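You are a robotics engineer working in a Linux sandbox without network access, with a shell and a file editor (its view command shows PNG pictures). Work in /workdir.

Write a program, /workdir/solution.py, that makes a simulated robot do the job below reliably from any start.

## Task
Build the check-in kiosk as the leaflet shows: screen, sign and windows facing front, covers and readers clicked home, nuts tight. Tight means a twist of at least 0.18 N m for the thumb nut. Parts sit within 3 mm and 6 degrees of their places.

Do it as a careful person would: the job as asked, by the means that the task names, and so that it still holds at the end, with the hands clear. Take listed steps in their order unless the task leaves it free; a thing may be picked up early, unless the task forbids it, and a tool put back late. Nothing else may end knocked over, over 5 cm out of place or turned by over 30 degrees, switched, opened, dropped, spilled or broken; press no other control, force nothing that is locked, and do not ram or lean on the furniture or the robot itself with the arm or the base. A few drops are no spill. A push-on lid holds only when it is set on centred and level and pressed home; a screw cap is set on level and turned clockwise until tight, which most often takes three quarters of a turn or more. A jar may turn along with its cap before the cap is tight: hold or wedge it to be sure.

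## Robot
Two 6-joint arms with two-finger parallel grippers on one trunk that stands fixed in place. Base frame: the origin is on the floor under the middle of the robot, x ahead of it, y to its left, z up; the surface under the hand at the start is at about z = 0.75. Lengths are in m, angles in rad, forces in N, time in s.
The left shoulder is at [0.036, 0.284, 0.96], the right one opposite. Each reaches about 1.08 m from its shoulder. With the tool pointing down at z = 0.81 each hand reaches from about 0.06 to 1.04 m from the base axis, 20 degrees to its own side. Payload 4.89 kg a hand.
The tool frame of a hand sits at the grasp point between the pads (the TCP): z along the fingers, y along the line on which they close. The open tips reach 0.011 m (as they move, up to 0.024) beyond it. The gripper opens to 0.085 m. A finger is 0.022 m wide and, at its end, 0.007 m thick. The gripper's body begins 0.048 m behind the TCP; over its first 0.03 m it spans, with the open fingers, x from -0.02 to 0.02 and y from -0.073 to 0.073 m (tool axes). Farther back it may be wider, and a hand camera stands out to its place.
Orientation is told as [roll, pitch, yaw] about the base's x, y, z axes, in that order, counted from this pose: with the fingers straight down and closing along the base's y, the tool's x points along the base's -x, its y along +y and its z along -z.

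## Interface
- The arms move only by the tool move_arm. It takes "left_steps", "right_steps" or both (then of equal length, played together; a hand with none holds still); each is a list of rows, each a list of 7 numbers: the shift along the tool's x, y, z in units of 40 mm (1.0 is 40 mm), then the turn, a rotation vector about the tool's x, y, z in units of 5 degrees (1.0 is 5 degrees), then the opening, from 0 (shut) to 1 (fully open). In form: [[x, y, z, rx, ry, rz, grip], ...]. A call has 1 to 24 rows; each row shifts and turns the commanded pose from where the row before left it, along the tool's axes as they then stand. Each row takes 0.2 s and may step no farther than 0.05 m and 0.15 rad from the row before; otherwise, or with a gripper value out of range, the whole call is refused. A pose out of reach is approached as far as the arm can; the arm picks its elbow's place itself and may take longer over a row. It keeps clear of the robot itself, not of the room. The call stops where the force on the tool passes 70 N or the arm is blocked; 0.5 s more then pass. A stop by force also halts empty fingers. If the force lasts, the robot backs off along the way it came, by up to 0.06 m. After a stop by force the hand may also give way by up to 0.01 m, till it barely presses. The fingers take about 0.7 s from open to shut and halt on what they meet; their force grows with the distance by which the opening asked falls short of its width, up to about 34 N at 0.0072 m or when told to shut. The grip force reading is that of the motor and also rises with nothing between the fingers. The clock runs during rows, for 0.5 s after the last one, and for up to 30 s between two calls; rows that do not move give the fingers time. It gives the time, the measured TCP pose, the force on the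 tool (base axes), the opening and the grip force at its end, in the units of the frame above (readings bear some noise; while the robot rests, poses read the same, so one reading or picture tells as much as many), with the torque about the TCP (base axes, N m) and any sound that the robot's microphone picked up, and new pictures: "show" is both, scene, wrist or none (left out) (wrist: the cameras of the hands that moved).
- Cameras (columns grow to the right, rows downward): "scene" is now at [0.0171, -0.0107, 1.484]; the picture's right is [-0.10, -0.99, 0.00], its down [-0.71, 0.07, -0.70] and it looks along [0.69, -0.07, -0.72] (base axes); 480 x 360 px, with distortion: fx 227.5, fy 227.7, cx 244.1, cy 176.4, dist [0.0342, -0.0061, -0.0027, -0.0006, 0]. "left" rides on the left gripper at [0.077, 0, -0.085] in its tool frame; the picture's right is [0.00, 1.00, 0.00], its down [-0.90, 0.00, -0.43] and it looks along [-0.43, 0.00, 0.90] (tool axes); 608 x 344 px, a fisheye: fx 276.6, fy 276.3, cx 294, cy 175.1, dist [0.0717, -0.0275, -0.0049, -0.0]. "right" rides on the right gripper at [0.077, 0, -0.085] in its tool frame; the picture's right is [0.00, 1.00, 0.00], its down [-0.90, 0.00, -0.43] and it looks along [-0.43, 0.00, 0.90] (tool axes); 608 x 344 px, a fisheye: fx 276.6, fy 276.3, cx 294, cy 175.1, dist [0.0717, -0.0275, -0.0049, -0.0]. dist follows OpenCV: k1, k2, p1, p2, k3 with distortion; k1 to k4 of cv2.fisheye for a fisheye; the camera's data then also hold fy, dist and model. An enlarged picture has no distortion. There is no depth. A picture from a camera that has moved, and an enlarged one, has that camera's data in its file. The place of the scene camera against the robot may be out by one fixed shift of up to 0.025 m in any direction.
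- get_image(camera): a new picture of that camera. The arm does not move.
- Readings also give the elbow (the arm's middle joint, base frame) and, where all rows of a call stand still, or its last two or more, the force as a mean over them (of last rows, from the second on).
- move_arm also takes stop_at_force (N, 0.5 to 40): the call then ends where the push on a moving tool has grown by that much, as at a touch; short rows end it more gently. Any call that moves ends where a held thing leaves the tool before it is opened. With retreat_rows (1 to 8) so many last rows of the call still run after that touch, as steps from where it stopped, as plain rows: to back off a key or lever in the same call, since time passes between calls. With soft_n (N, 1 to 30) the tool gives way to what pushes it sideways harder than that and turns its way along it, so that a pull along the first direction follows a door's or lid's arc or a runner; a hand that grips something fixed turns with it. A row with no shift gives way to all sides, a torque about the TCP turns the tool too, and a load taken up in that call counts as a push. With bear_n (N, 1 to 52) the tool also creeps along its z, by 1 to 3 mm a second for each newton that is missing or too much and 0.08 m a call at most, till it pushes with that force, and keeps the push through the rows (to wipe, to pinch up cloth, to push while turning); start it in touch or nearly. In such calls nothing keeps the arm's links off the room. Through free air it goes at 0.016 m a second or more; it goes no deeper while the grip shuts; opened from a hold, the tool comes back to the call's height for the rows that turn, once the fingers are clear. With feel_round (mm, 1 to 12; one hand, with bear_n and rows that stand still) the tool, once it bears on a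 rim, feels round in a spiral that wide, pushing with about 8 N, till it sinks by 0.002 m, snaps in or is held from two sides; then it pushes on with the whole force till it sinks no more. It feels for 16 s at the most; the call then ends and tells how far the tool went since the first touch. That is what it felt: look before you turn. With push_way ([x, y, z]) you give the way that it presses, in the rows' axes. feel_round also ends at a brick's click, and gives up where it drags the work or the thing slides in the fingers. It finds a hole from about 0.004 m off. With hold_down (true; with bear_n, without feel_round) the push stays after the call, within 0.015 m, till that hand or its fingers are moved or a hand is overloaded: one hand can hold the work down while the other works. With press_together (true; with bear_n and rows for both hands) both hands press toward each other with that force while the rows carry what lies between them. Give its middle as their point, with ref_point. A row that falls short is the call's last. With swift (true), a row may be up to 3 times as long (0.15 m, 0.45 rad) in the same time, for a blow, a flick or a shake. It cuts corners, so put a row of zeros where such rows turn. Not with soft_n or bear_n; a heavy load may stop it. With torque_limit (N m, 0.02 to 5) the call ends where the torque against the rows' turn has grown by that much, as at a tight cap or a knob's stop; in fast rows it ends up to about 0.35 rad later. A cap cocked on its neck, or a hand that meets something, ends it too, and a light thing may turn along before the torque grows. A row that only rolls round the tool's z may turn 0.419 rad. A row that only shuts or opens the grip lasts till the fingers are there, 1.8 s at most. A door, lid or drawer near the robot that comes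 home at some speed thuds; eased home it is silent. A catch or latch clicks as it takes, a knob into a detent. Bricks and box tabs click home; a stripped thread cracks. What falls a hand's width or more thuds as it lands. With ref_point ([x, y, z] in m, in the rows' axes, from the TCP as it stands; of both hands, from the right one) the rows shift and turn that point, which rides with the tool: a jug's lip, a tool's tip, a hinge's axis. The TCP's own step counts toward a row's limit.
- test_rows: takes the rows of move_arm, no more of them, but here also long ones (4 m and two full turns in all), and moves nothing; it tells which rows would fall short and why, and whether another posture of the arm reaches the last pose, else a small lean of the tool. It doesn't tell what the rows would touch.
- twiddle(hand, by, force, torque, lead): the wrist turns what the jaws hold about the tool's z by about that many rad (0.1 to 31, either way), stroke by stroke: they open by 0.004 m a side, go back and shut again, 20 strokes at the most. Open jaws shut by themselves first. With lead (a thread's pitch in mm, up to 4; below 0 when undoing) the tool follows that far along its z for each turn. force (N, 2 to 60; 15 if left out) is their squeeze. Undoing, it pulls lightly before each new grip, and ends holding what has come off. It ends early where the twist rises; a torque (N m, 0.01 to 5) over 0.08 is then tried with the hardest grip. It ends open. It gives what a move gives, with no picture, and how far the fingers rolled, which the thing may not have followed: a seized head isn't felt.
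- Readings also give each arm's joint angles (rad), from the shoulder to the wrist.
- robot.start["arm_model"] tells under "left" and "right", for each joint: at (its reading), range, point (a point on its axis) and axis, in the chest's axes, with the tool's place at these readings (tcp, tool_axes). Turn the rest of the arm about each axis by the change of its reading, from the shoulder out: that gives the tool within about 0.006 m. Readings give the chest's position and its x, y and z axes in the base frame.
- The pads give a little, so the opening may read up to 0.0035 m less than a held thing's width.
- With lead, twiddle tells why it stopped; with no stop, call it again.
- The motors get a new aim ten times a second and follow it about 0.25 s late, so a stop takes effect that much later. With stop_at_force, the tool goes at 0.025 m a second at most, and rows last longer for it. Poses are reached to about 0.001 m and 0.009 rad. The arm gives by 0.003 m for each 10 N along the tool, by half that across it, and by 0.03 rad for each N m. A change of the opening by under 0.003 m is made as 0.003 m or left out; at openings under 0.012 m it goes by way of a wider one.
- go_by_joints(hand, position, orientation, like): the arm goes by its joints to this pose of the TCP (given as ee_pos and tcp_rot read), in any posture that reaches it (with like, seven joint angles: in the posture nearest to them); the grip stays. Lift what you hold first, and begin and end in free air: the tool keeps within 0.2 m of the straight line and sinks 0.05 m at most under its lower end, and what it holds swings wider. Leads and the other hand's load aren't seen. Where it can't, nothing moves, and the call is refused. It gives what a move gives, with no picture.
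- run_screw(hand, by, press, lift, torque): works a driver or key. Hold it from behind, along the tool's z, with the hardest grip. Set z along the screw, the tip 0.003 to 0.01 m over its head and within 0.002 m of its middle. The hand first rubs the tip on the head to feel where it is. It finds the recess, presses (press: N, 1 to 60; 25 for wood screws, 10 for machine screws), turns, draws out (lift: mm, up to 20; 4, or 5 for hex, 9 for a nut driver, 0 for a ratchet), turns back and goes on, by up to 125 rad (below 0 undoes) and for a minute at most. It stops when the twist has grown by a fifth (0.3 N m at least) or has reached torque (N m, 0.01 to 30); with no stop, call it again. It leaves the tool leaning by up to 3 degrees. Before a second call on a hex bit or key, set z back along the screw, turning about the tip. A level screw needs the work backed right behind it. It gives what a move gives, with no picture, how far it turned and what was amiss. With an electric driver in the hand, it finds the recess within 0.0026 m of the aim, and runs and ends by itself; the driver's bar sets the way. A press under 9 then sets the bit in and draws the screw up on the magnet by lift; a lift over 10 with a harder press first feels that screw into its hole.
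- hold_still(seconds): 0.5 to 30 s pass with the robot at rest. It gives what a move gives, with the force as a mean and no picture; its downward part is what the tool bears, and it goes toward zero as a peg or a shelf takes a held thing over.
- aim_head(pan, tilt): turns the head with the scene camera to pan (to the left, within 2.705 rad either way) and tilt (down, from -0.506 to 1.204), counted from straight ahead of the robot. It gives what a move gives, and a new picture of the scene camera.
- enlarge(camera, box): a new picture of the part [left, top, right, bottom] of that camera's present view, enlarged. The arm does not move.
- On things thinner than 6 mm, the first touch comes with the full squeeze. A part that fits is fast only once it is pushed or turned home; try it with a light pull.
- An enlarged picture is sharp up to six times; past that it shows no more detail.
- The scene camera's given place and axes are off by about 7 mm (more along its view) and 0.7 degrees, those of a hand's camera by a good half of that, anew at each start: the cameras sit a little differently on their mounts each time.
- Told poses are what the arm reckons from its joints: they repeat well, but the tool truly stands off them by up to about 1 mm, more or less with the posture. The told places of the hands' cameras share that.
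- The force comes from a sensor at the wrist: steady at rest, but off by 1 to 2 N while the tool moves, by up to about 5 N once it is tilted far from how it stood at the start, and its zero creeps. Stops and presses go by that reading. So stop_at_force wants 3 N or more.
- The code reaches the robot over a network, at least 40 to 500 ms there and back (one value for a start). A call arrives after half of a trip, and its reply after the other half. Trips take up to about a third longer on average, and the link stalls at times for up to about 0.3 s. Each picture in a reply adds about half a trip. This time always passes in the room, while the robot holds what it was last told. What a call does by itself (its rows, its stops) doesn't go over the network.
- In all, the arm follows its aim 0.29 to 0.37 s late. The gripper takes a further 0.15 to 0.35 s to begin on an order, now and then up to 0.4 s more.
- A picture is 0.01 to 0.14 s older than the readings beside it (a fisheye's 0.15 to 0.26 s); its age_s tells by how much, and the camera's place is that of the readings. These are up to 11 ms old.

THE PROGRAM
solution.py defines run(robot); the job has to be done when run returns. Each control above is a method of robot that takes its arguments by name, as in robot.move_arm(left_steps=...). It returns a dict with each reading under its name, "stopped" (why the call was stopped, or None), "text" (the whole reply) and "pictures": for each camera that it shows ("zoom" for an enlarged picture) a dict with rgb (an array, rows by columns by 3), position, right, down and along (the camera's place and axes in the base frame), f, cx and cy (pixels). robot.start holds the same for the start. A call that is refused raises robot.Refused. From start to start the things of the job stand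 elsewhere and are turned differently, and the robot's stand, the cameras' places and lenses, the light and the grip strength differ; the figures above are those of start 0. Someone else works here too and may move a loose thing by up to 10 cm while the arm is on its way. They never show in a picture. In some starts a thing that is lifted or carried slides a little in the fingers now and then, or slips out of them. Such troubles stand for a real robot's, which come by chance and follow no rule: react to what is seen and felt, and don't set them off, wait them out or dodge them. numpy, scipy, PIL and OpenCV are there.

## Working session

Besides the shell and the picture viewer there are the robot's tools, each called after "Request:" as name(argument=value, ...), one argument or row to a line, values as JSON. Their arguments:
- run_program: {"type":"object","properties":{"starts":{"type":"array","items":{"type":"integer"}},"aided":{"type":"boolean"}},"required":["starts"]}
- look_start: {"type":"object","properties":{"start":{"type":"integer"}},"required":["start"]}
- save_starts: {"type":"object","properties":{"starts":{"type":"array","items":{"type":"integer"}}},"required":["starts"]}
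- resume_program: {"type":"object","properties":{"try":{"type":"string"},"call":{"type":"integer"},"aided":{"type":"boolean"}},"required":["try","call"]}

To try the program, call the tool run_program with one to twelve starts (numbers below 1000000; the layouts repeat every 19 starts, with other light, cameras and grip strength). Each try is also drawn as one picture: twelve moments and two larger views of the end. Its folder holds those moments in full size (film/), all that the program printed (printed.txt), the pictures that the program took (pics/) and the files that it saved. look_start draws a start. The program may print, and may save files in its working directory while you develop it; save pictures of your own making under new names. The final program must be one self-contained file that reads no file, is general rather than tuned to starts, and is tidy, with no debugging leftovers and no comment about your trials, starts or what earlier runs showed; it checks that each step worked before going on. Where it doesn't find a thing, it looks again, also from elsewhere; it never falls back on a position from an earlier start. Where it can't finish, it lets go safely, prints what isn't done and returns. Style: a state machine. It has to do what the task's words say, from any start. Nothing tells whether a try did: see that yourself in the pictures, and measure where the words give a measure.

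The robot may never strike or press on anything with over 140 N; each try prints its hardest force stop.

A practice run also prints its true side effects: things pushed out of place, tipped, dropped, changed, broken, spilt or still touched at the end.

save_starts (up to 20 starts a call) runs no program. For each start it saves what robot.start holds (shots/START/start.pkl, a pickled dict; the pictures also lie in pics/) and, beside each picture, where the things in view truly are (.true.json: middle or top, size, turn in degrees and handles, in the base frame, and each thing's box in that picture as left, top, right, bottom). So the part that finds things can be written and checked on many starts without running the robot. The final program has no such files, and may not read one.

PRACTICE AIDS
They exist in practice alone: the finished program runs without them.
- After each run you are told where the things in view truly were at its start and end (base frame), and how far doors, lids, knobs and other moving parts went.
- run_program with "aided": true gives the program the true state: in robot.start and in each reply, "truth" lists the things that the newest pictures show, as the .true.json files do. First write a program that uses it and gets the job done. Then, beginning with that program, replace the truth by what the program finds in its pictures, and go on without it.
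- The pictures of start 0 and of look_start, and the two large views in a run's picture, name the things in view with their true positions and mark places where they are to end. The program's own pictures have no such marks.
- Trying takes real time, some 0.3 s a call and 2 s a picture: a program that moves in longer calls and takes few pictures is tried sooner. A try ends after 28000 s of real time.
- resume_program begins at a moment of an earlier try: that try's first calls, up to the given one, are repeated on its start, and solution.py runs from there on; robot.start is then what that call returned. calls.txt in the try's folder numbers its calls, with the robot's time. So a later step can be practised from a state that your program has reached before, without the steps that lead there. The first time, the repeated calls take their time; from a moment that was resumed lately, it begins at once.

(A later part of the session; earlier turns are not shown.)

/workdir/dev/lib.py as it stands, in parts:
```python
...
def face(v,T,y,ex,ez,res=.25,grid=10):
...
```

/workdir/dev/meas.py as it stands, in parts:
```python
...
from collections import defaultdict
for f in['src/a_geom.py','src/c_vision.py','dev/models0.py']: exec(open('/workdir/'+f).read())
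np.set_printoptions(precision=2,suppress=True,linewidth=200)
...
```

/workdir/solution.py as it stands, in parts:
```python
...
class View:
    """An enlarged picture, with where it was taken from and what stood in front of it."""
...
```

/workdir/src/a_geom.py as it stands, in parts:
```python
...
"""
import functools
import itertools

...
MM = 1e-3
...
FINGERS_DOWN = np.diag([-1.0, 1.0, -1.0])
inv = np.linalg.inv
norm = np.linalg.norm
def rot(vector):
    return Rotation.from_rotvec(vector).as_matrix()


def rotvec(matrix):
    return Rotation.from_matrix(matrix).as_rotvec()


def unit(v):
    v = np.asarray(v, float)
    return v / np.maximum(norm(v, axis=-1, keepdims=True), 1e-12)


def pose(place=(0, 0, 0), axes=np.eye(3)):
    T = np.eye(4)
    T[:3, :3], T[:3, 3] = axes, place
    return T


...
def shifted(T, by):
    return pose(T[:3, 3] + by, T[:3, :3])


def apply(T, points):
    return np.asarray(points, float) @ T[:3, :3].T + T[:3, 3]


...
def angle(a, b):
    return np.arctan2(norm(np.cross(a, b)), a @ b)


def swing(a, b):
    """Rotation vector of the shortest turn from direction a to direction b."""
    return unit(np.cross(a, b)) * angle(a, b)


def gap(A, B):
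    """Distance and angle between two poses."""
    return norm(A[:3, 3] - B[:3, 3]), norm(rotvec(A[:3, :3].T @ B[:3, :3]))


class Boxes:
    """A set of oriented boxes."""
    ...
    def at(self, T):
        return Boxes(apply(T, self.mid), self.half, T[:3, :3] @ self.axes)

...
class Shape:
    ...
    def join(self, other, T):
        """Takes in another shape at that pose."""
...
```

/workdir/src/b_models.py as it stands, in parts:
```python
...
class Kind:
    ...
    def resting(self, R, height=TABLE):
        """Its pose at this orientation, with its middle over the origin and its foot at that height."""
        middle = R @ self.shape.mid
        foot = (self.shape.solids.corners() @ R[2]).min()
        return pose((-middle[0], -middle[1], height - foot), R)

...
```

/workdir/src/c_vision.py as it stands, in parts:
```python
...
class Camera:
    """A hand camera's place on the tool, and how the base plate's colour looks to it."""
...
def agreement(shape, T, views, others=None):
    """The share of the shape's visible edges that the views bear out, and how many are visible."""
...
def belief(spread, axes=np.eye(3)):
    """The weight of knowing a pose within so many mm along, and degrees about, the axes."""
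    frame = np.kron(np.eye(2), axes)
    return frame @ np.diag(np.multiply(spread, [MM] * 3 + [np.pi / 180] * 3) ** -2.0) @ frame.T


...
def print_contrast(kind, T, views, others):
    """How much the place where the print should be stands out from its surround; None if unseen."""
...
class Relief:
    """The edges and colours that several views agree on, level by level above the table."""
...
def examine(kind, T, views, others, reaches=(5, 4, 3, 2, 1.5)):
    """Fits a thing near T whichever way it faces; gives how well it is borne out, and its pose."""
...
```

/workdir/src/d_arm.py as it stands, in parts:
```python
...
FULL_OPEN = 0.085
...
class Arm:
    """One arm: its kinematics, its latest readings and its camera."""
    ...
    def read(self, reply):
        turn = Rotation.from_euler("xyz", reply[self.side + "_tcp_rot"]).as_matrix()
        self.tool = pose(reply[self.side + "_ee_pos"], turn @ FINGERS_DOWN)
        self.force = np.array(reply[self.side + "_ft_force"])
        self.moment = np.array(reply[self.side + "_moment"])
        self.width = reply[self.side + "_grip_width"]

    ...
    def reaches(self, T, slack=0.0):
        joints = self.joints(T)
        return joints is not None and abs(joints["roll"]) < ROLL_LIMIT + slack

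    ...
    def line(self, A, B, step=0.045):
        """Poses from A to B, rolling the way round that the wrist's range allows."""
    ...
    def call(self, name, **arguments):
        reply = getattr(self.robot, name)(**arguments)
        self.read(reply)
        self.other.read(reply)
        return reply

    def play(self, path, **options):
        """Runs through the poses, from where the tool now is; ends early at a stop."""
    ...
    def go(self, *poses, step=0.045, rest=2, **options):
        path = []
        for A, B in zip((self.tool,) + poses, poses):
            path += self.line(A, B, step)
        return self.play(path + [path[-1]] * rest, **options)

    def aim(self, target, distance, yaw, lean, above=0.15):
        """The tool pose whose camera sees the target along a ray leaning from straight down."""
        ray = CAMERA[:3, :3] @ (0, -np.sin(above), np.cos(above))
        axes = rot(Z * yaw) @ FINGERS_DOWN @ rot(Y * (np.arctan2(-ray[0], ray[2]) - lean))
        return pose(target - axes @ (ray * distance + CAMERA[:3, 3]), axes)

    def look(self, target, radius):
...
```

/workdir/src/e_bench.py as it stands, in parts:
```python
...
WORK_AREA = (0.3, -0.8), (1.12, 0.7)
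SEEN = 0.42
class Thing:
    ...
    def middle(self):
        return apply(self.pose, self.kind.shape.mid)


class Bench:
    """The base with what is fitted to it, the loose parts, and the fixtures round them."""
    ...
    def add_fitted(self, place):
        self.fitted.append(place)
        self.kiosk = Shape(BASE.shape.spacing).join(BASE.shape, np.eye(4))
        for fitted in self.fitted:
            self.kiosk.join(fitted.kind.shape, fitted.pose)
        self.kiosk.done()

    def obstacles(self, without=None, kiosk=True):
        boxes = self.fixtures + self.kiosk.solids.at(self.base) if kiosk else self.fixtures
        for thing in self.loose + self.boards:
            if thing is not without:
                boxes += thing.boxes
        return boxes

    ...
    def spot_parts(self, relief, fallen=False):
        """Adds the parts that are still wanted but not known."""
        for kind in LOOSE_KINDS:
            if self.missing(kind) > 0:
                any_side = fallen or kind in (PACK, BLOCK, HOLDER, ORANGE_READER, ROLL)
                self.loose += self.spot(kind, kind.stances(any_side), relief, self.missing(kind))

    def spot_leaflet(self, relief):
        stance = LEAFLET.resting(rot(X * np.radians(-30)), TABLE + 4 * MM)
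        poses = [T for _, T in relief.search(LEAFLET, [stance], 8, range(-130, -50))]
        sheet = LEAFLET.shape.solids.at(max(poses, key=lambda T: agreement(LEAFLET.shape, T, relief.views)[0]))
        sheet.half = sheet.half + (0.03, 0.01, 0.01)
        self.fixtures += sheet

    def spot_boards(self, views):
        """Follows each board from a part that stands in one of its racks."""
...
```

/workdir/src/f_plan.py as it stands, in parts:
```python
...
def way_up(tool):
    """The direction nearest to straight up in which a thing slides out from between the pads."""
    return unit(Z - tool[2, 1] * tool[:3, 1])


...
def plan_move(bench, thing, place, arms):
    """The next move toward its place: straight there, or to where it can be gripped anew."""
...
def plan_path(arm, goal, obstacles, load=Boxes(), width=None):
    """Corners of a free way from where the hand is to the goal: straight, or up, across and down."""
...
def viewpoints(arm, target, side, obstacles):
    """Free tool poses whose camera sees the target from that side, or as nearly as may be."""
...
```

```bash
cd /workdir
cat > src/g_task.py <<'EOF'


# ---------------------------------------------------------------- the state machine

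SURVEY_HEIGHT = 1.07
SURVEY_COLUMNS = {"right": (-0.64, -0.47, -0.3, -0.13), "left": (0.55, 0.38, 0.21, 0.04)}
HOVER = 7 * MM
ATTEMPTS = 6


class State(enum.Enum):
    SURVEY = enum.auto()
    CALIBRATE = enum.auto()
    NEXT = enum.auto()
    SEARCH = enum.auto()
    LOOK = enum.auto()
    PLAN = enum.auto()
    APPROACH = enum.auto()
    GRASP = enum.auto()
    CARRY = enum.auto()
    LAY_DOWN = enum.auto()
    ALIGN = enum.auto()
    INSERT = enum.auto()
    TIGHTEN = enum.auto()
    RELEASE = enum.auto()
    CHECK = enum.auto()
    FINISH = enum.auto()
    GIVE_UP = enum.auto()
    DONE = enum.auto()


class Job:
    """Each state is the method of the same name: it does its work and gives the next state."""

    def __init__(self, robot):
        right, left = self.arms = Arm(robot, "right"), Arm(robot, "left")
        right.other, left.other = left, right
        self.bench = Bench()
        self.views = []
        self.place = self.thing = self.move = self.arm = self.held = None
        self.final = self.clicked = False
        self.visits = collections.Counter()

    def step(self, state):
        self.visits[state] += 1
        if self.visits[state] > ATTEMPTS:
            return State.GIVE_UP
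        return getattr(self, state.name.lower())()

    # ---- moving and looking

    def load(self, arm):
        return self.thing.kind.shape.solids.at(self.held) if arm is self.arm and self.held is not None else Boxes()

    def travel(self, arm, goal):
        """Takes the hand, with what it holds, to the goal by a free way."""
        load = self.load(arm)
        corners = plan_path(arm, goal, self.bench.obstacles(self.thing if len(load) else None), load)
        return corners is not None and not arm.go(*corners, step=0.03 if len(load) else 0.045)["stopped"]

    def take_turn(self, arm):
        """Parks the other arm."""
        if gap(arm.other.tool, arm.other.parked)[0] > 0.01:
            self.travel(arm.other, arm.other.parked)

    def watch(self, arm, target, radius, side):
        """A view of the target from that side, in a list that is empty where there is no way to it."""
        for T in viewpoints(arm, target, side, self.bench.obstacles()):
            if self.travel(arm, T):
                return [arm.look(target, radius)]
        return []

    def sweep(self, middle=None, radius=np.inf):
        """Views of the table from above, all over or round one spot."""
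        views = []
        for arm in self.arms:
            spots = [(x, y) for i, y in enumerate(SURVEY_COLUMNS[arm.side])
                     for x in (0.52, 0.65, 0.78, 0.9)[::(-1) ** i]]
            for spot in spots:
                if middle is None or norm(spot - middle[:2]) < radius:
                    T = pose((*spot, SURVEY_HEIGHT), FINGERS_DOWN)
                    while not arm.reaches(T):
                        T = shifted(T, 0.01 * unit((arm.shoulder - T[:3, 3]) * (1, 1, 0)))
                    self.take_turn(arm)
                    arm.open(FULL_OPEN, wait=False)
                    if self.travel(arm, T):
                        views.append(arm.look(apply(arm.tool, (0.03, 0, 0.3)), 0.23))
        return views

    # ---- finding things

    def survey(self):
        for arm in self.arms:
            arm.go(shifted(arm.tool, Z * (SURVEY_HEIGHT + 0.03 - arm.tool[2, 3])))
        self.views = self.sweep()
        return State.CALIBRATE

    def calibrate(self):
        bench, found = self.bench, []
        for arm in self.arms[::-1]:
            own = [view for view in self.views if view.camera is arm.camera]
            relief = Relief(own, (0.4, -0.35), (1.0, 0.3))
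            base = relief.search(BASE, [BASE.resting(np.eye(3))], 1)[0][1]
            self.take_turn(arm)
            views = []
            for yaw, lean, distance in ((0, 0.25, 0.38), (0, 0.7, 0.36), (1.4, 0.65, 0.38), (1.6, 0.1, 0.31),
                                        (-1.6, 0.1, 0.36), (-1.4, 0.65, 0.36), (2.5 * arm.mirror[1], 0.3, 0.32)):
                nearer = unit((arm.shoulder - base[:3, 3]) * (1, 1, 0)) * 0.02
                poses = (arm.aim(base[:3, 3] + k * nearer, distance, yaw, lean, 0.25) for k in range(8))
                T = next(filter(arm.reaches, poses), None)
                if T is not None and not arm.go(T, rest=3)["stopped"]:
                    views.append(arm.look(base[:3, 3], 0.16))
            arm.go(shifted(arm.tool, Z * max(SURVEY_HEIGHT - arm.tool[2, 3], 0.01)))
            bench.base = calibrate(arm.camera, views, base)
            found.append(agreement(BASE.shape, bench.base, views)[0])
        if min(found) < 0.55:
            for arm in self.arms:
                arm.camera = Camera()
            bench.base = None
            return State.SURVEY
        relief = Relief(self.views, *WORK_AREA)
        bench.spot_leaflet(relief)
        bench.spot_parts(relief)
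        bench.spot_boards(self.views)
        return State.NEXT

    def next(self):
        self.visits.clear()
        self.place = next((place for place in LEAFLET_STEPS if place not in self.bench.fitted), None)
        if self.place is None:
            return State.FINISH
        self.thing = self.move = None
        return self.choose()

    def choose(self):
        goal = apply(self.bench.base, self.place.pose[:3, 3])
        things = [thing for thing in self.bench.loose if thing.kind is self.place.kind]
        if not things:
            return State.SEARCH
        self.thing = min(things, key=lambda thing: norm(thing.middle - goal))
        self.arm = min(self.arms, key=lambda arm: norm(arm.shoulder - self.thing.middle))
        return State.LOOK

    def search(self):
        bench, lost = self.bench, self.thing
        if lost in bench.loose:
            bench.loose.remove(lost)
        self.thing = None
        views = self.sweep(lost.middle, 0.3) if lost else self.sweep()
        bench.spot_parts(Relief(views, *WORK_AREA), fallen=True)
        return self.choose()

    def look(self):
        arm, thing, kind = self.arm, self.thing, self.thing.kind
        self.take_turn(arm)
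        arm.open(FULL_OPEN, wait=False)
        others = self.bench.obstacles(thing)
        radius = norm(kind.shape.size) / 2 + 0.025
        toward = unit((arm.shoulder - thing.middle) * (1, 1, 0))
        views = []
        for turn in (-1.0, 1.0):
            views += self.watch(arm, thing.middle, radius, rot(Z * turn) @ toward + 1.5 * Z)
        score, T = examine(kind, thing.pose, views, others)
        for turn in kind.alike if kind.face else ():
            normal = (T @ turn)[:3, :3] @ kind.face[1]
            if (print_contrast(kind, T, views, others) or 0) > 1.4 * PRINTED:
                break
            if normal[2] > -0.5 and print_contrast(kind, T @ turn, views, others) is None:
                views += self.watch(arm, thing.middle, radius, normal + 0.9 * Z)
        score, T = examine(kind, T, views, others, (2, 1.5))
        if score < SEEN:
            return State.SEARCH
        thing.pose, self.views = T, views
        return State.PLAN

    # ---- picking up and carrying

    def plan(self):
        self.move, self.final = plan_move(self.bench, self.thing, self.place, self.arms)
        if self.move is None:
            return State.GIVE_UP
        if self.move.arm is not self.arm:
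            self.arm = self.move.arm
            return State.LOOK
        return State.APPROACH

    def approach(self):
        arm, thing, move = self.arm, self.thing, self.move
        shape, others = thing.kind.shape, self.bench.obstacles(thing)
        if not self.travel(arm, shifted(move.pick, way_up(move.pick) * RISE)):
            return State.LOOK
        arm.open(move.width + move.start.opening)
        views = [arm.look(thing.middle, norm(shape.size) / 2 + 0.015)]
        T = fit(shape, thing.pose, self.views + views, (2, 1.5, 1, 1), others)
        if agreement(shape, T, views, others)[0] < 0.3:
            return State.LOOK
        move.pick = T @ inv(thing.pose) @ move.pick
        thing.pose = T
        return State.GRASP

    def grasp(self):
        arm, thing, move = self.arm, self.thing, self.move
        above = shifted(move.pick, way_up(move.pick) * RISE)
        arm.go(above, rest=0)
        if not arm.go(move.pick, step=0.005, stop_at_force=6)["stopped"]:
            arm.open(0)
            if abs(arm.width - move.width + 1.5 * MM) < 3.5 * MM:
                self.held = inv(move.pick) @ thing.pose
                arm.go(above, step=0.008)
                return State.CARRY
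            arm.open(move.width + move.start.opening)
        arm.go(above, step=0.01)
        return State.LOOK

    def holding(self):
        return self.arm.width > self.move.width - 5 * MM

    def follow(self, view):
        """Updates how the part sits between the pads."""
        shape, tool = self.thing.kind.shape, view.tool
        T = fit(shape, tool @ self.held, [view], (2, 1.5, 1, 1),
                weight=belief((0.5, 0.7, 0.5, 0.3, 0.5, 0.4), tool[:3, :3]))
        self.held = inv(tool) @ T
        return agreement(shape, T, [view])[0]

    def target(self, height):
        """The tool pose that holds the part so high above where the move ends."""
        goal = self.bench.base @ self.place.pose if self.final else self.move.end.pose
        kind = self.thing.kind
        if kind.round:
            planned = self.move.put @ self.held
            upright = Z if planned[:3, 2] @ goal[:3, 2] > 0 else -Z
            axes = rot(swing(planned[:3, 2], goal[:3, :3] @ upright)) @ planned[:3, :3]
            T = pose(apply(goal, kind.shape.mid) - axes @ kind.shape.mid, axes) @ inv(self.held)
        else:
            T = min(goal @ kind.same @ inv(self.held), key=lambda T: gap(T, self.move.put)[1])
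        return shifted(T, Z * height)

    def carry(self):
        arm = self.arm
        arrived = self.holding() and self.travel(arm, self.target(self.move.end.rise))
        if not self.holding():
            return self.dropped()
        if not arrived:
            return State.CARRY
        return State.ALIGN if self.final else State.LAY_DOWN

    def dropped(self):
        self.thing.pose, self.held = self.arm.tool @ self.held, None
        return State.SEARCH

    def lay_down(self):
        arm, thing = self.arm, self.thing
        self.follow(arm.look(apply(arm.tool @ self.held, thing.kind.shape.mid), norm(thing.kind.shape.size) / 2 + 0.015))
        arm.go(self.target(0.006), step=0.01)
        arm.go(self.target(-0.004), step=0.0008, stop_at_force=3)
        thing.pose = arm.tool @ self.held
        self.let_go()
        self.visits.clear()
        return State.LOOK

    def let_go(self):
        arm, move = self.arm, self.move
        arm.open(max(move.width + move.end.opening, 0.014))
        self.held = None
        arm.go(shifted(arm.tool, way_up(arm.tool) * min(move.end.rise, 0.06)), step=0.008)

    # ---- fitting

    def height(self):
        """How far above its seat the part is."""
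        return self.arm.tool[2, 3] - self.target(0)[2, 3]

    def align(self):
        arm, bench, shape = self.arm, self.bench, self.thing.kind.shape
        for height in (self.move.end.rise, self.place.depth + HOVER):
            arm.go(self.target(height), step=0.01)
            if not self.holding():
                return self.dropped()
            view = arm.look(apply(arm.tool @ self.held, shape.mid * (1, 1, 0)), 0.14)
            self.follow(view)
            bench.base = fit(bench.kiosk, bench.base, [view], (3, 2, 1.5, 1, 1), self.load(arm).at(arm.tool),
                             belief((3, 3, 1, 0.1, 0.1, 2)))
        arm.go(self.target(self.place.depth + 3 * MM), step=0.002)
        return State.INSERT

    def insert(self):
        arm, place = self.arm, self.place
        down = arm.tool[2, :3] * -1
        free = arm.force[2]
        arm.go(self.target(place.depth - 3 * MM), step=0.001)
        if arm.force[2] - free > 4:
            arm.play([arm.tool] * 2, bear_n=8, feel_round=3, push_way=list(down))
        if self.height() > place.depth - 1.5 * MM:
            arm.go(shifted(arm.tool, Z * 0.008), step=0.004)
            return State.ALIGN
        if place.kind is NUT:
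            return State.TIGHTEN
        arm.go(shifted(arm.tool, -Z * (self.height() + 0.001)), step=0.003, stop_at_force=8)
        reply = arm.play([arm.tool] * 8, bear_n=place.push, push_way=list(down))
        self.clicked = "click" in reply["text"]
        return State.RELEASE

    def tighten(self):
        arm = self.arm
        reply = arm.call("twiddle", hand=arm.side, by=31, force=20, torque=0.3, lead=1)
        return State.RELEASE

    def release(self):
        self.thing.pose = self.arm.tool @ self.held
        self.let_go()
        return State.CHECK

    def check(self):
        arm, bench, place = self.arm, self.bench, self.place
        goal = bench.base @ place.pose
        view = arm.look(apply(goal, place.kind.shape.mid), 0.14)
        bench.loose.remove(self.thing)
        bench.add_fitted(place)
        return State.NEXT

    def finish(self):
        for arm in self.arms:
            self.take_turn(arm)
        return State.DONE

    def give_up(self):
        print("Not done:", ", ".join(place.kind.name for place in LEAFLET_STEPS if place not in self.bench.fitted))
        return State.DONE


def run(robot):
    job, state = Job(robot), State.SURVEY
    while state is not State.DONE:
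        state = job.step(state)
EOF
python - <<'EOF'
import re
p='src/a_geom.py';s=open(p).read();s=s.replace("import functools\n","import collections\nimport enum\nimport functools\n");open(p,'w').write(s)
p='src/d_arm.py';s=open(p).read()
s=s.replace('''        for A, B in zip((self.tool,) + poses, poses):
            path += self.line(A, B, step)
        return self.play(path + [path[-1]] * rest, **options)
''','''        for A, B in zip((self.tool,) + poses, poses):
            path += [A] * bool(path) + self.line(A, B, step)
        return self.play(path + [path[-1]] * rest, **options)

    def open(self, width, wait=True):
        """Sets the opening, now or along with the next move."""
        self.grip = float(np.clip(width / FULL_OPEN, 0, 1))
        if wait:
            self.play([self.tool] * 3)
''')
open(p,'w').write(s)
p='src/e_bench.py';s=open(p).read()
s=s.replace('''    def obstacles(self, without=None, kiosk=True):
        boxes = self.fixtures + self.kiosk.solids.at(self.base) if kiosk else self.fixtures
''','''    def obstacles(self, without=None):
        boxes = self.fixtures if self.base is None else self.fixtures + self.kiosk.solids.at(self.base)
''')
open(p,'w').write(s)
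EOF
cat > dev/dbg.py <<'EOF'


# ---- development harness
import pickle, os, time, io, sys, traceback
np.set_printoptions(precision=2, suppress=True, linewidth=220)
G = globals()
def _ids():
    ids = {id(v): ('g', k) for k, v in G.items() if isinstance(v, (Kind,)) or (isinstance(v, type) and v.__module__ == __name__)}
    ids.update({id(p): ('p', i) for i, p in enumerate(LEAFLET_STEPS)})
    ids.update({id(b[0]): ('b', i) for i, b in enumerate(BOARDS)})
    ids.update({id(s): ('s', s.name) for s in State})
    return ids
def dump(obj, f):
    ids = _ids()
    class P(pickle.Pickler):
        def persistent_id(self, o):
            if isinstance(o, Proxy): return ('r', 0)
            if isinstance(o, View): return ('v', o.file, o.camera.side)
            return ids.get(id(o))
    P(open(f, 'wb')).dump(obj)
def load(f, robot=None):
    pend = []
    class U(pickle.Unpickler):
        def persistent_load(self, k):
            if k[0] == 'v':
                v = loadview(k[1]); pend.append((v, k[2])); return v
            return {'g': lambda: G[k[1]], 'p': lambda: LEAFLET_STEPS[k[1]], 'b': lambda: BOARDS[k[1]][0], 's': lambda: State[k[1]], 'r': lambda: robot}[k[0]]()
    job, state = U(open(f, 'rb')).load()
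    for v, side in pend: v.camera = [a for a in job.arms if a.side == side][0].camera
    return job, state
def loadview(f):
    d = pickle.load(open(f, 'rb')); c = Camera(); c.mount, c.plate, c.side = d['mount'], d['plate'], d['side']
    d['rgb'] = cv2.imdecode(d['png'], 1)
    v = View(d, d['tool'], c, Boxes(*d['fingers'])); v.file = f; v.truth = d.get('truth'); return v
class Proxy:
    def __init__(s, robot, n=0): s.r, s.n, s.start, s.truth, s.t, s.state = robot, n, robot.start, None, 0, None; s.Refused = robot.Refused
    def __getattr__(s, name):
        def f(**k):
            r = getattr(s.r, name)(**k); s.n += 1; s.truth = r.get('truth') or s.truth; s.t = r.get('t', s.t)
            open('texts.txt', 'a').write('#%d %s %s\n%s\n' % (s.n, name, {a: (b if 'steps' not in a else len(b)) for a, b in k.items()}, r['text']))
            if name != 'enlarge':
                side = k.get('hand') or ('left' if 'left_steps' in k else 'right')
                if s.state in VERBOSE or r['stopped'] or r.get('sound'):
                    h = job_.height() * 1e3 if job_.held is not None and job_.move is not None and s.state not in ('GRASP','CARRY') else np.nan
                    print('    #%d %s %s h=%.1f F=%s M=%s w=%.1f %s %s' % (s.n, name[:4], ','.join('%s=%s' % (a, b) for a, b in k.items() if a in ('stop_at_force', 'bear_n', 'feel_round', 'soft_n', 'by')),
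                          h + (r[side + '_ee_pos'][2] - [a for a in job_.arms if a.side == side][0].tool[2, 3]) * 1e3, np.round(r[side + '_ft_force'], 1), np.round(r[side + '_moment'], 2), r[side + '_grip_width'] * 1e3, str(r['stopped'] or '')[:90], r.get('sound') or ''))
            return r
        return f
_look = Arm.look
def look_(self, *a, **k):
    v = _look(self, *a, **k); os.makedirs('vw', exist_ok=True); v.file = os.path.abspath('vw/%d.pkl' % self.robot.n); self.camera.side = self.side
    pickle.dump(dict(png=cv2.imencode('.png', v.rgb)[1], f=v.f, cx=v.centre[0] + .5, cy=v.centre[1] + .5, tool=v.tool, mount=self.camera.mount, plate=self.camera.plate, side=self.side,
                     fingers=(v.fingers.mid, v.fingers.half, v.fingers.axes), truth=self.robot.truth), open(v.file, 'wb'))
    return v
Arm.look = look_
def d6(A, B):
    return '%s %s' % (np.round((B[:3, 3] - A[:3, 3]) * 1e3, 1), np.round(np.degrees(rotvec(B[:3, :3] @ A[:3, :3].T)), 1))
def run(robot):
    global job_
    os.makedirs('st', exist_ok=True)
    if RESUME:
        proxy = Proxy(robot, RESUME[1]); job, state = load('/workdir/runs/%s/st/%d.pkl' % RESUME[:2], proxy)
        if len(RESUME) > 2: state = State[RESUME[2]]
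    else:
        proxy = Proxy(robot); job, state = Job(proxy), State.SURVEY
    job_ = job; t0 = time.time(); c0 = time.process_time(); done = -1
    while state is not State.DONE:
        if not os.path.exists('st/%d.pkl' % proxy.n): dump((job, state), 'st/%d.pkl' % proxy.n)
        if state is State.NEXT and len(job.bench.fitted) >= UNTIL: break
        proxy.state = state.name; n = proxy.n; held, base = job.held, job.bench.base; thing = job.thing; was = thing.pose if thing else None
        new = job.step(state); note = ''
        if state is State.NEXT and job.place: note = '==== %s t=%d real=%d cpu=%d' % (job.place.kind.name, proxy.t, time.time() - t0, time.process_time() - c0)
        if state is State.PLAN and job.move: note = '%s cost %.1f w %d tilt %d %d final %s' % (job.move.arm.side, job.move.cost, job.move.width * 1e3, *[np.degrees(angle(T[:3, 2], -Z)) for T in (job.move.pick, job.move.put)], job.final)
        if state in (State.LOOK, State.APPROACH) and thing: note = d6(shifted(was, was[:3, :3] @ thing.kind.shape.mid), shifted(thing.pose, thing.pose[:3, :3] @ thing.kind.shape.mid))
        if held is not None and job.held is not None and held is not job.held: note += ' held ' + d6(held, job.held)
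        if base is not None and job.bench.base is not None and base is not job.bench.base: note += ' base ' + d6(base, job.bench.base)
        print('%d %s %s' % (n, state.name, note), flush=True)
        state = new
    print('END t=%d real=%d cpu=%d' % (proxy.t, time.time() - t0, time.process_time() - c0))
RESUME = None; UNTIL = 99; VERBOSE = ('INSERT', 'TIGHTEN', 'LAY_DOWN')
EOF
cat > build.sh <<'EOF'
cat /workdir/src/*.py > /workdir/solution.py
EOF
cat > dev.sh <<'EOF'
cd /workdir; cat src/*.py dev/dbg.py > solution.py; echo "$1" >> solution.py; python -m py_compile solution.py
EOF
chmod +x *.sh; ./dev.sh 'UNTIL=4'
```

```text
(no output)
```

Request:
run_program(
  starts=[1],
  aided=true,
)

```text
start 1: the program ran to its end; ended at 426 s after 205 calls; force stops 0; side effects: none; picture: runs/009_start1/film.png
truly, at the start (base frame, m): kiosk base middle [0.702, 0.069, 0.772], turned -95.0 degrees; ballast block middle [0.523, -0.026, 0.765], turned 16.0 degrees; ballast block middle [0.632, -0.41, 0.769], turned 46.0 degrees; power pack middle [0.478, -0.299, 0.765], turned 73.0 degrees; frame post middle [0.715, 0.458, 0.845], turned -90.0 degrees; frame post middle [0.715, 0.266, 0.845], turned -90.0 degrees; tablet sill middle [0.6, 0.362, 0.767], turned -90.0 degrees; check-in tablet middle [0.78, 0.362, 0.811], turned -90.0 degrees; frame rail middle [0.653, 0.362, 0.769], turned -90.0 degrees; header sign middle [0.715, 0.362, 0.782], turned -90.0 degrees; label roll middle [0.51, -0.101, 0.764], turned -46.0 degrees; stylus holder middle [0.72, -0.113, 0.77], turned -18.0 degrees; stylus middle [0.767, -0.187, 0.806], turned -90.0 degrees; ballast cover middle [0.535, 0.362, 0.777], turned -90.0 degrees; thumb nut middle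 [0.543, -0.222, 0.766], turned -90.0 degrees; thumb nut middle [0.543, -0.302, 0.766], turned -90.0 degrees
truly, at the end (base frame, m): kiosk base middle [0.702, 0.069, 0.772], turned -95.0 degrees; ballast block middle [0.776, 0.134, 0.779], turned -95.0 degrees; ballast block middle [0.764, -0.007, 0.779], turned 85.0 degrees; power pack middle [0.77, 0.064, 0.779], turned 86.0 degrees; frame post middle [0.715, 0.458, 0.845], turned -90.0 degrees; frame post middle [0.715, 0.266, 0.845], turned -90.0 degrees; tablet sill middle [0.6, 0.362, 0.767], turned -90.0 degrees; check-in tablet middle [0.78, 0.362, 0.811], turned -90.0 degrees; frame rail middle [0.653, 0.362, 0.769], turned -90.0 degrees; header sign middle [0.715, 0.362, 0.782], turned -90.0 degrees; label roll middle [0.51, -0.101, 0.764], turned -46.0 degrees; stylus holder middle [0.72, -0.113, 0.77], turned -18.0 degrees; stylus middle [0.767, -0.187, 0.806], turned -90.0 degrees; ballast cover middle [0.77, 0.064, 0.782], turned 85.0 degrees; thumb nut middle [0.543, -0.222, 0.766], turned -90.0 degrees; thumb nut middle [0.543, -0.302, 0.766], turned -90.0 degrees
0 SURVEY 
68 CALIBRATE 
102 NEXT ==== power pack t=167 real=96 cpu=51
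102 LOOK [-0.1 -0.6 -1.3] [ 0.4  1.7 -0.3]
107 PLAN right cost 0.4 w 62 tilt 0 0 final True
107 APPROACH [-0.  -0.1  0.1] [ 0.  0. -0.]
110 GRASP 
114 CARRY 
115 ALIGN  held [-0.1  0.   1.1] [-0.1 -0.2  0.2] base [-0.1 -0.1  0.3] [-0.   0.1 -0. ]
    #121 move  h=9.1 F=[ 0.2 -0.2 -0.3] M=[0.04 0.03 0.01] w=62.0  
    #122 move stop_at_force=8 h=-0.2 F=[-0.4  1.2  2.2] M=[-0.23 -0.04  0.  ] w=62.0  
    #123 move bear_n=8 h=-0.3 F=[-1.5  0.6  6.7] M=[-0.23 -0.09 -0.02] w=62.0  
120 INSERT 
123 RELEASE 
125 CHECK 
126 NEXT ==== ballast block t=250 real=115 cpu=53
126 LOOK [ 0.6 -0.2 -1.3] [-3.2 -1.2  0.8]
130 PLAN left cost 0.5 w 28 tilt 0 0 final True
130 LOOK [ 0.9 -1.5 -0.9] [ 0.4 -0.2 -0.1]
135 PLAN left cost 0.5 w 28 tilt 0 0 final True
135 APPROACH [0.1 0.1 0.1] [ 0.  -0.2  0.1]
138 GRASP 
142 CARRY 
143 ALIGN  held [-0.7  0.   0.2] [ 0.1  0.2 -0.1] base [ 1.1 -0.5 -0.8] [-0.1 -0.   0.1]
    #149 move  h=8.3 F=[ 0.1  0.3 -3.3] M=[-0.04  0.01  0.04] w=28.1  
    #150 move stop_at_force=8 h=0.0 F=[-0.5  0.3 -2.4] M=[ 0.   -0.05  0.02] w=28.1  
    #151 move bear_n=8 h=-0.1 F=[-2.2  0.7  3.6] M=[ 0.03 -0.05  0.06] w=28.1  
148 INSERT 
151 RELEASE 
153 CHECK 
154 NEXT ==== ballast block t=310 real=134 cpu=54
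154 LOOK [-0.1 -0.5 -0.4] [ 1.1 -0.  -0.1]
160 PLAN right cost 0.9 w 28 tilt 21 0 final True
160 APPROACH [ 0.1  0.  -0.1] [ 1.  -0.3  0.5]
163 GRASP 
167 CARRY 
169 ALIGN  held [ 0.1  0.  -0.1] [ 0.1  0.3 -0.1] base [-0.2  0.3  0.7] [ 0.1 -0.  -0.1]
    #175 move  h=9.5 F=[-0.3  0.6 -2.4] M=[-0.05 -0.05  0.  ] w=28.1  
    #176 move stop_at_force=8 h=-0.8 F=[ 0.9  3.  -2.1] M=[0.13 0.06 0.04] w=28.1  
    #177 move bear_n=8 h=-0.9 F=[-0.7  0.1  4.1] M=[0.14 0.17 0.03] w=28.1  
174 INSERT 
177 RELEASE 
179 CHECK 
180 NEXT ==== ballast cover t=365 real=154 cpu=55
180 LOOK [-0.2  0.3  0. ] [-0.3  0.1 -0.2]
185 PLAN left cost 0.2 w 45 tilt 0 0 final True
185 APPROACH [-0.2 -0.1  0.3] [ 0.2 -0.3  0.1]
188 GRASP 
192 CARRY 
194 ALIGN  held [-0.2  0.3  0.7] [ 0.  -0.5 -0. ] base [ 0.6 -0.  -0.9] [-0.  -0.   0.1]
    #200 move  h=26.9 F=[ 0.   0.3 -0.5] M=[-0.05  0.    0.02] w=44.9  
    #201 move stop_at_force=8 h=1.8 F=[-2.1  1.7  4.5] M=[-0.25 -0.01  0.03] w=44.9  
    #202 move bear_n=34 h=-0.4 F=[-10.7   4.7  32.7] M=[0.   0.23 0.04] w=44.9  
199 INSERT 
202 RELEASE 
204 CHECK 
END t=425 real=177 cpu=57
```

```bash
cd /workdir && grep -n -i -E "click|sound|hear|thud" runs/009_start1/texts.txt | cut -c1-400 | head; grep -A14 "^#202 " runs/009_start1/texts.txt | cut -c1-700
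```

```text
3267:heard: snap
#202 move_arm {'left_steps': 8, 'bear_n': 34, 'push_way': [np.float64(-0.009999833334166664), np.float64(0.003999789335541857), np.float64(0.9999420008273281)]}
t: 419.5
left_ee_pos: [0.7702, 0.064, 0.7911]
left_tcp_rot: [0.002, 0.011, -1.653]
left_ft_force: [-10.7, 4.7, 32.7]
left_mean force: [-9.57, 4.68, 27.69]
left_moment: [0.0, 0.23, 0.04]
left_grip_width: 0.0449
left_grasp_force: 31.8
left_joint angles: [0.298, 0.922, 0.0, 1.138, 2.058, 1.58, -1.356]
left_elbow: [0.382, 0.314, 1.2168]
right_ee_pos: [0.3612, -0.5596, 1.1234]
right_tcp_rot: [-0.004, -0.002, 0.007]
right_ft_force: [-0.7, 0.7, 0.2]
right_mean force: [-0.52, 0.78, 0.21]
```

View /workdir/runs/009_start1/film.png

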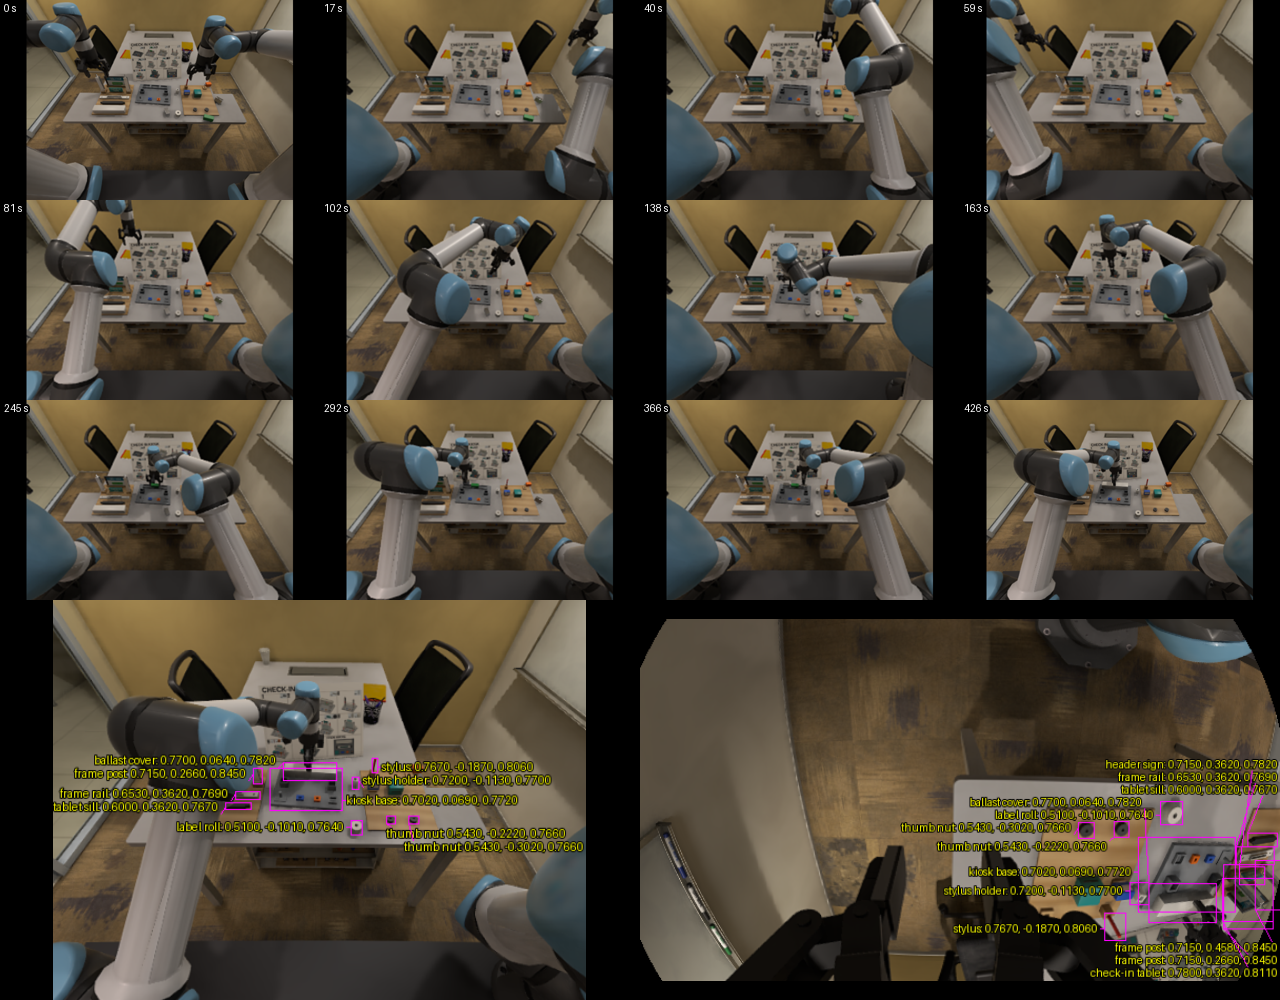

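```bash
cd /workdir && sed -i "s/r.get('sound')/r.get('heard')/g" dev/dbg.py && sed -n '3255,3270p' runs/009_start1/texts.txt | cut -c1-300; tail -3 runs/009_start1/calls.txt | cut -c1-200; ls runs/009_start1/st | sort -n | tail -2; ./dev.sh 'RESUME=("009_start1",205);UNTIL=12'
```

```text
right_tcp_rot: [-0.004, -0.002, 0.007]
right_ft_force: [-0.7, 0.7, 0.2]
right_mean force: [-0.52, 0.78, 0.21]
right_moment: [-0.1, -0.09, 0.01]
right_grip_width: 0.0355
right_grasp_force: 0.0
right_joint angles: [-0.845, -0.456, 0.0, 1.967, 1.513, 1.573, -0.852]
right_elbow: [-0.059, -0.276, 1.342]
left joints allow a turn about the tool's z of: [1.571, -4.363]
chest position: [-0.0009, -0.0, 0.9599]
chest axes: [[1.0, 0.0, 0.0011], [0.0, 1.0, 0.0], [-0.0011, 0.0, 1.0]]
head pan, tilt: [0.0, 0.85]
heard: snap
#203 move_arm {'left_steps': 3}
t: 422.7
left_ee_pos: [0.7702, 0.064, 0.7911]
203 422.7 s move_arm
204 425.5 s move_arm
205 425.9 s enlarge
204.pkl
205.pkl
```

Request:
resume_program(
  try="009_start1",
  call=205,
  aided=true,
)

```text
start 1: the program ran to its end; ended at 1027 s after 251 calls; force stops 0; side effects: none; picture: runs/010_start1/film.png
truly, at the start (base frame, m): kiosk base middle [0.702, 0.069, 0.772], turned -95.0 degrees; ballast block middle [0.523, -0.026, 0.765], turned 16.0 degrees; ballast block middle [0.632, -0.41, 0.769], turned 46.0 degrees; power pack middle [0.478, -0.299, 0.765], turned 73.0 degrees; frame post middle [0.715, 0.458, 0.845], turned -90.0 degrees; frame post middle [0.715, 0.266, 0.845], turned -90.0 degrees; tablet sill middle [0.6, 0.362, 0.767], turned -90.0 degrees; check-in tablet middle [0.78, 0.362, 0.811], turned -90.0 degrees; frame rail middle [0.653, 0.362, 0.769], turned -90.0 degrees;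 header sign middle [0.715, 0.362, 0.782], turned -90.0 degrees; label roll middle [0.51, -0.101, 0.764], turned -46.0 degrees; stylus holder middle [0.72, -0.113, 0.77], turned -18.0 degrees; stylus middle [0.767, -0.187, 0.806], turned -90.0 degrees; ballast cover middle [0.535, 0.362, 0.777], turned -90.0 degrees; thumb nut middle [0.543, -0.222, 0.766], turned -90.0 degrees; thumb nut middle [0.543, -0.302, 0.766], turned -90.0 degrees
truly, at the end (base frame, m): kiosk base middle [0.688, -0.014, 0.772], turned -86.0 degrees; ballast block middle [0.752, 0.06, 0.779], turned -87.0 degrees; ballast block middle [0.761, -0.08, 0.779], turned 94.0 degrees; power pack middle [0.756, -0.01, 0.779], turned 94.0 degrees; frame post middle [0.695, -0.108, 0.85], turned 94.0 degrees; frame post middle [0.683, 0.08, 0.851], turned -86.0 degrees; tablet sill middle [0.69, -0.007, 0.803], turned 95.0 degrees; check-in tablet middle [0.689, -0.016, 0.887], turned -86.0 degrees; frame rail middle [0.713, 0.062, 0.774], turned 96.0 degrees; header sign middle [0.705, 0.067, 0.807], turned -87.0 degrees; label roll middle [0.51, -0.101, 0.764], turned -46.0 degrees; stylus holder middle [0.728, -0.153, 0.77], turned 3.0 degrees; stylus middle [0.766, -0.212, 0.806], turned -93.0 degrees; ballast cover middle [0.756, -0.01, 0.782], turned 94.0 degrees; thumb nut middle [0.679, 0.264, 0.766], turned -45.0 degrees; thumb nut middle [0.659, -0.025, 0.771], turned 115.0 degrees
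 rail t=659 real=115 cpu=7
308 LOOK [ 0.4  0.5 -2.5] [ 0.9 -0.3  0.3]
312 PLAN left cost 1.5 w 24 tilt 1 0 final True
312 APPROACH [-0.9 -0.9  2.3] [-0.8  0.6 -0.3]
315 GRASP 
319 CARRY 
321 ALIGN  held [-0.4  0.6 -0.1] [ 0.1  0.1 -0.1] base [ 0.2 -0.6  0.1] [-0.   0.  -0.1]
    #327 move  h=18.4 F=[13.7 16.7 16.1] M=[-0.13  0.17  0.36] w=25.0  
    #328 move stop_at_force=8 h=10.8 F=[ 4.1  4.2 -0.2] M=[ 0.12 -0.03  0.15] w=25.4 stopped in row 5 (left hand): the force on the tool changed by as much as was asked; the c 
    #329 move bear_n=10 h=9.6 F=[4.4 6.2 7.4] M=[-0.02  0.13  0.12] w=25.4  
326 INSERT 
329 RELEASE 
331 CHECK 
332 NEXT ==== thumb nut t=714 real=153 cpu=9
332 LOOK [0. 0. 0.] [0. 0. 0.]
337 SEARCH 
358 LOOK [-0.3 -0.  -1. ] [ 3.2  0.5 11.8]
363 PLAN left cost 0.6 w 27 tilt 0 0 final True
363 LOOK [ 0.7 -0.9 -0.9] [ -0.5  -0.1 -37. ]
368 PLAN left cost 0.6 w 27 tilt 0 0 final True
368 APPROACH [0.  0.1 0. ] [ 0.2  0.1 -8.3]
371 GRASP 
375 CARRY 
377 ALIGN  held [-0.2  0.1 -0. ] [-0.   0.1  0. ] base [-0.4 -0.6 -0. ] [ 0.  -0.   0.5]
    #383 move  h=6.7 F=[ 0.1 -0.1  0. ] M=[0.   0.02 0.02] w=28.1  
382 INSERT 
    #384 twid by=31 h=3.9 F=[-0.1  0.   0.2] M=[ 0.   -0.01  0.01] w=0.0 the grip shut on nothing thud
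383 TIGHTEN 
384 RELEASE 
386 CHECK 
387 NEXT ==== thumb nut t=848 real=214 cpu=15
387 LOOK [0. 0. 0.] [0. 0. 0.]
392 SEARCH 
410 LOOK [-0.4 -0.5 -0.6] [  3.7   1.2 -70.6]
414 PLAN right cost 0.6 w 27 tilt 0 0 final True
414 APPROACH [ 0. -0.  0.] [ -0.1   0.2 -17.3]
417 GRASP 
421 CARRY 
422 ALIGN  held [-0.8 -0.2 -0.6] [-0.   0.1  0. ] base [ 0.   0.4 -0.1] [ 0.  -0.   0.1]
    #428 move  h=6.5 F=[ 7.4 -5.8 29.2] M=[ 0.02 -0.13  0.05] w=26.1  
427 INSERT 
    #429 twid by=31 h=9.4 F=[-0.3 -0.3  1.2] M=[ 0.1  -0.01  0.02] w=0.0 the grip shut on nothing thud
428 TIGHTEN 
429 RELEASE 
431 CHECK 
432 NEXT ==== sign t=973 real=292 cpu=20
432 LOOK [-0.5 -0.  -1.7] [-0.2  1.7 -0.1]
437 PLAN left cost 0.3 w 6 tilt 0 0 final True
437 APPROACH [0.  0.1 0.5] [ 0.1 -1.4 -0.1]
440 GRASP 
444 CARRY 
445 ALIGN  held [-0.2  0.3 -0.1] [0.  0.2 0. ] base [ 0.2 -0.4  0. ] [-0.  -0.   0.2]
    #451 move  h=5.5 F=[0.  0.3 0.1] M=[-0.06  0.01  0.02] w=5.9  
    #452 move stop_at_force=8 h=-0.9 F=[ 0.   0.1 -0.1] M=[-0.05  0.01  0.01] w=5.9  
    #453 move bear_n=10 h=-6.6 F=[0.2 1.3 9.2] M=[-0.01  0.09 -0.02] w=5.9  
450 INSERT 
    #454 move  h=-6.1 F=[0.5 0.  3.3] M=[-0.08  0.01  0.01] w=14.0  thud
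453 RELEASE 
455 CHECK 
END t=1026 real=319 cpu=22
```

```bash
cd /workdir && head -62 runs/010_start1/printed.txt | cut -c1-230
```

```text
205 NEXT ==== post t=0 real=0 cpu=0
205 LOOK [-0.2  0.4 -0.5] [ 0.3  0.3 -0.1]
209 PLAN left cost 0.2 w 21 tilt 0 0 final True
209 APPROACH [ 0.3 -0.2 -0.2] [-0.1 -0.1 -0.4]
212 GRASP 
216 CARRY 
217 ALIGN  held [-0.6 -0.  -0. ] [ 0.2 -0.2 -0.4] base [-0.2 -0.8 -0.3] [-0.1 -0.  -0.1]
    #223 move  h=24.9 F=[1.3 0.4 0. ] M=[-0.04 -0.22  0.1 ] w=21.8  
    #224 move stop_at_force=8 h=0.3 F=[-0.1  0.2  2.4] M=[-0.04 -0.12  0.03] w=21.8  
    #225 move bear_n=20 h=0.3 F=[-1.2  1.2 18.6] M=[0.04 0.07 0.04] w=21.8  
222 INSERT 
225 RELEASE 
227 CHECK 
228 NEXT ==== post t=474 real=25 cpu=2
228 LOOK [-0.3  0.1 -0.4] [-0.1  0.3 -1.4]
232 PLAN left cost 0.2 w 21 tilt 0 0 final True
232 APPROACH [ 0.   0.1 -0. ] [ 0.  -0.1  0.4]
235 GRASP 
239 CARRY 
241 ALIGN  held [-0.   0.9 -0.3] [-0.3 -0.1 -0.6] base [ 0.3  0.2 -0.1] [ 0.  -0.1  0.1]
    #247 move  h=26.3 F=[ 1.8 -0.1  2.1] M=[-0.05 -0.13  0.04] w=21.8  
    #248 move stop_at_force=8 h=0.3 F=[0.4 0.3 3. ] M=[-0.04 -0.04  0.04] w=21.8  
    #249 move bear_n=20 h=0.1 F=[-0.8  1.1 19.2] M=[0.12 0.14 0.03] w=21.8  
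246 INSERT 
249 RELEASE 
251 CHECK 
252 NEXT ==== sill t=528 real=52 cpu=3
252 LOOK [-0.2 -0.6 -2.7] [0.4 8.8 0.1]
256 PLAN left cost 2.1 w 20 tilt 10 7 final True
256 APPROACH [-0.3  0.2  0.7] [-0.3  0.4 -0.1]
259 GRASP 
263 CARRY 
265 ALIGN  held [-0.4  0.4 -0.1] [ 0.   0.1 -0.2] base [-0.4 -0.3  0.7] [-0.  0. -0.]
    #271 move  h=119.4 F=[0.5 0.3 0.7] M=[0.03 0.03 0.01] w=20.7  
    #272 move stop_at_force=8 h=118.9 F=[ 0.   0.4 -0.5] M=[-0.06 -0.03  0.01] w=20.7 stopped in row 3 (left hand): the force on the tool changed by as much as was asked; the c 
    #273 move bear_n=8 h=109.6 F=[-1.   0.1  4.5] M=[ 0.3  -0.05  0.1 ] w=19.9  
270 INSERT 
273 RELEASE 
275 CHECK 
276 NEXT ==== tablet t=583 real=77 cpu=5
276 LOOK [-1.2 -0.7 -6.4] [  3.8   0.9 179.7]
282 PLAN left cost 0.3 w 9 tilt 3 0 final True
282 APPROACH [0. 0. 0.] [0. 0. 0.]
285 LOOK [0.2 0.5 5.4] [  -5.1   -0.1 -179.5]
289 PLAN left cost 0.2 w 9 tilt 0 0 final True
289 APPROACH [-0.1 -0.1  0.1] [-0.1  0.  -0.1]
292 GRASP 
296 CARRY 
297 ALIGN  held [0.  0.2 0.1] [ 0.  -0.4  0.1] base [ 0.3  0.2 -0.5] [ 0.  -0.1 -0. ]
    #303 move  h=102.4 F=[ 0.   0.5 -2.7] M=[-0.08 -0.01  0.04] w=9.0  
    #304 move stop_at_force=8 h=51.6 F=[-0.2  0.1 -2.1] M=[0.02 0.   0.03] w=9.0 stopped in row 20 (left hand): the force on the tool changed by as much as was asked; the  
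    #305 move bear_n=8 h=49.0 F=[-0.2 -2.2  4.6] M=[ 0.27 -0.04  0.02] w=9.0  
302 INSERT 
305 RELEASE 
307 CHECK 
308 NEXT ==== rail t=659 real=115 cpu=7
308 LOOK [ 0.4  0.5 -2.5] [ 0.9 -0.3  0.3]
312 PLAN left cost 1.5 w 24 tilt 1 0 final True
312 APPROACH [-0.9 -0.9  2.3] [-0.8  0.6 -0.3]
315 GRASP 
319 CARRY 
321 ALIGN  held [-0.4  0.6 -0.1] [ 0.1  0.1 -0.1] base [ 0.2 -0.6  0.1] [-0.   0.  -0.1]
```

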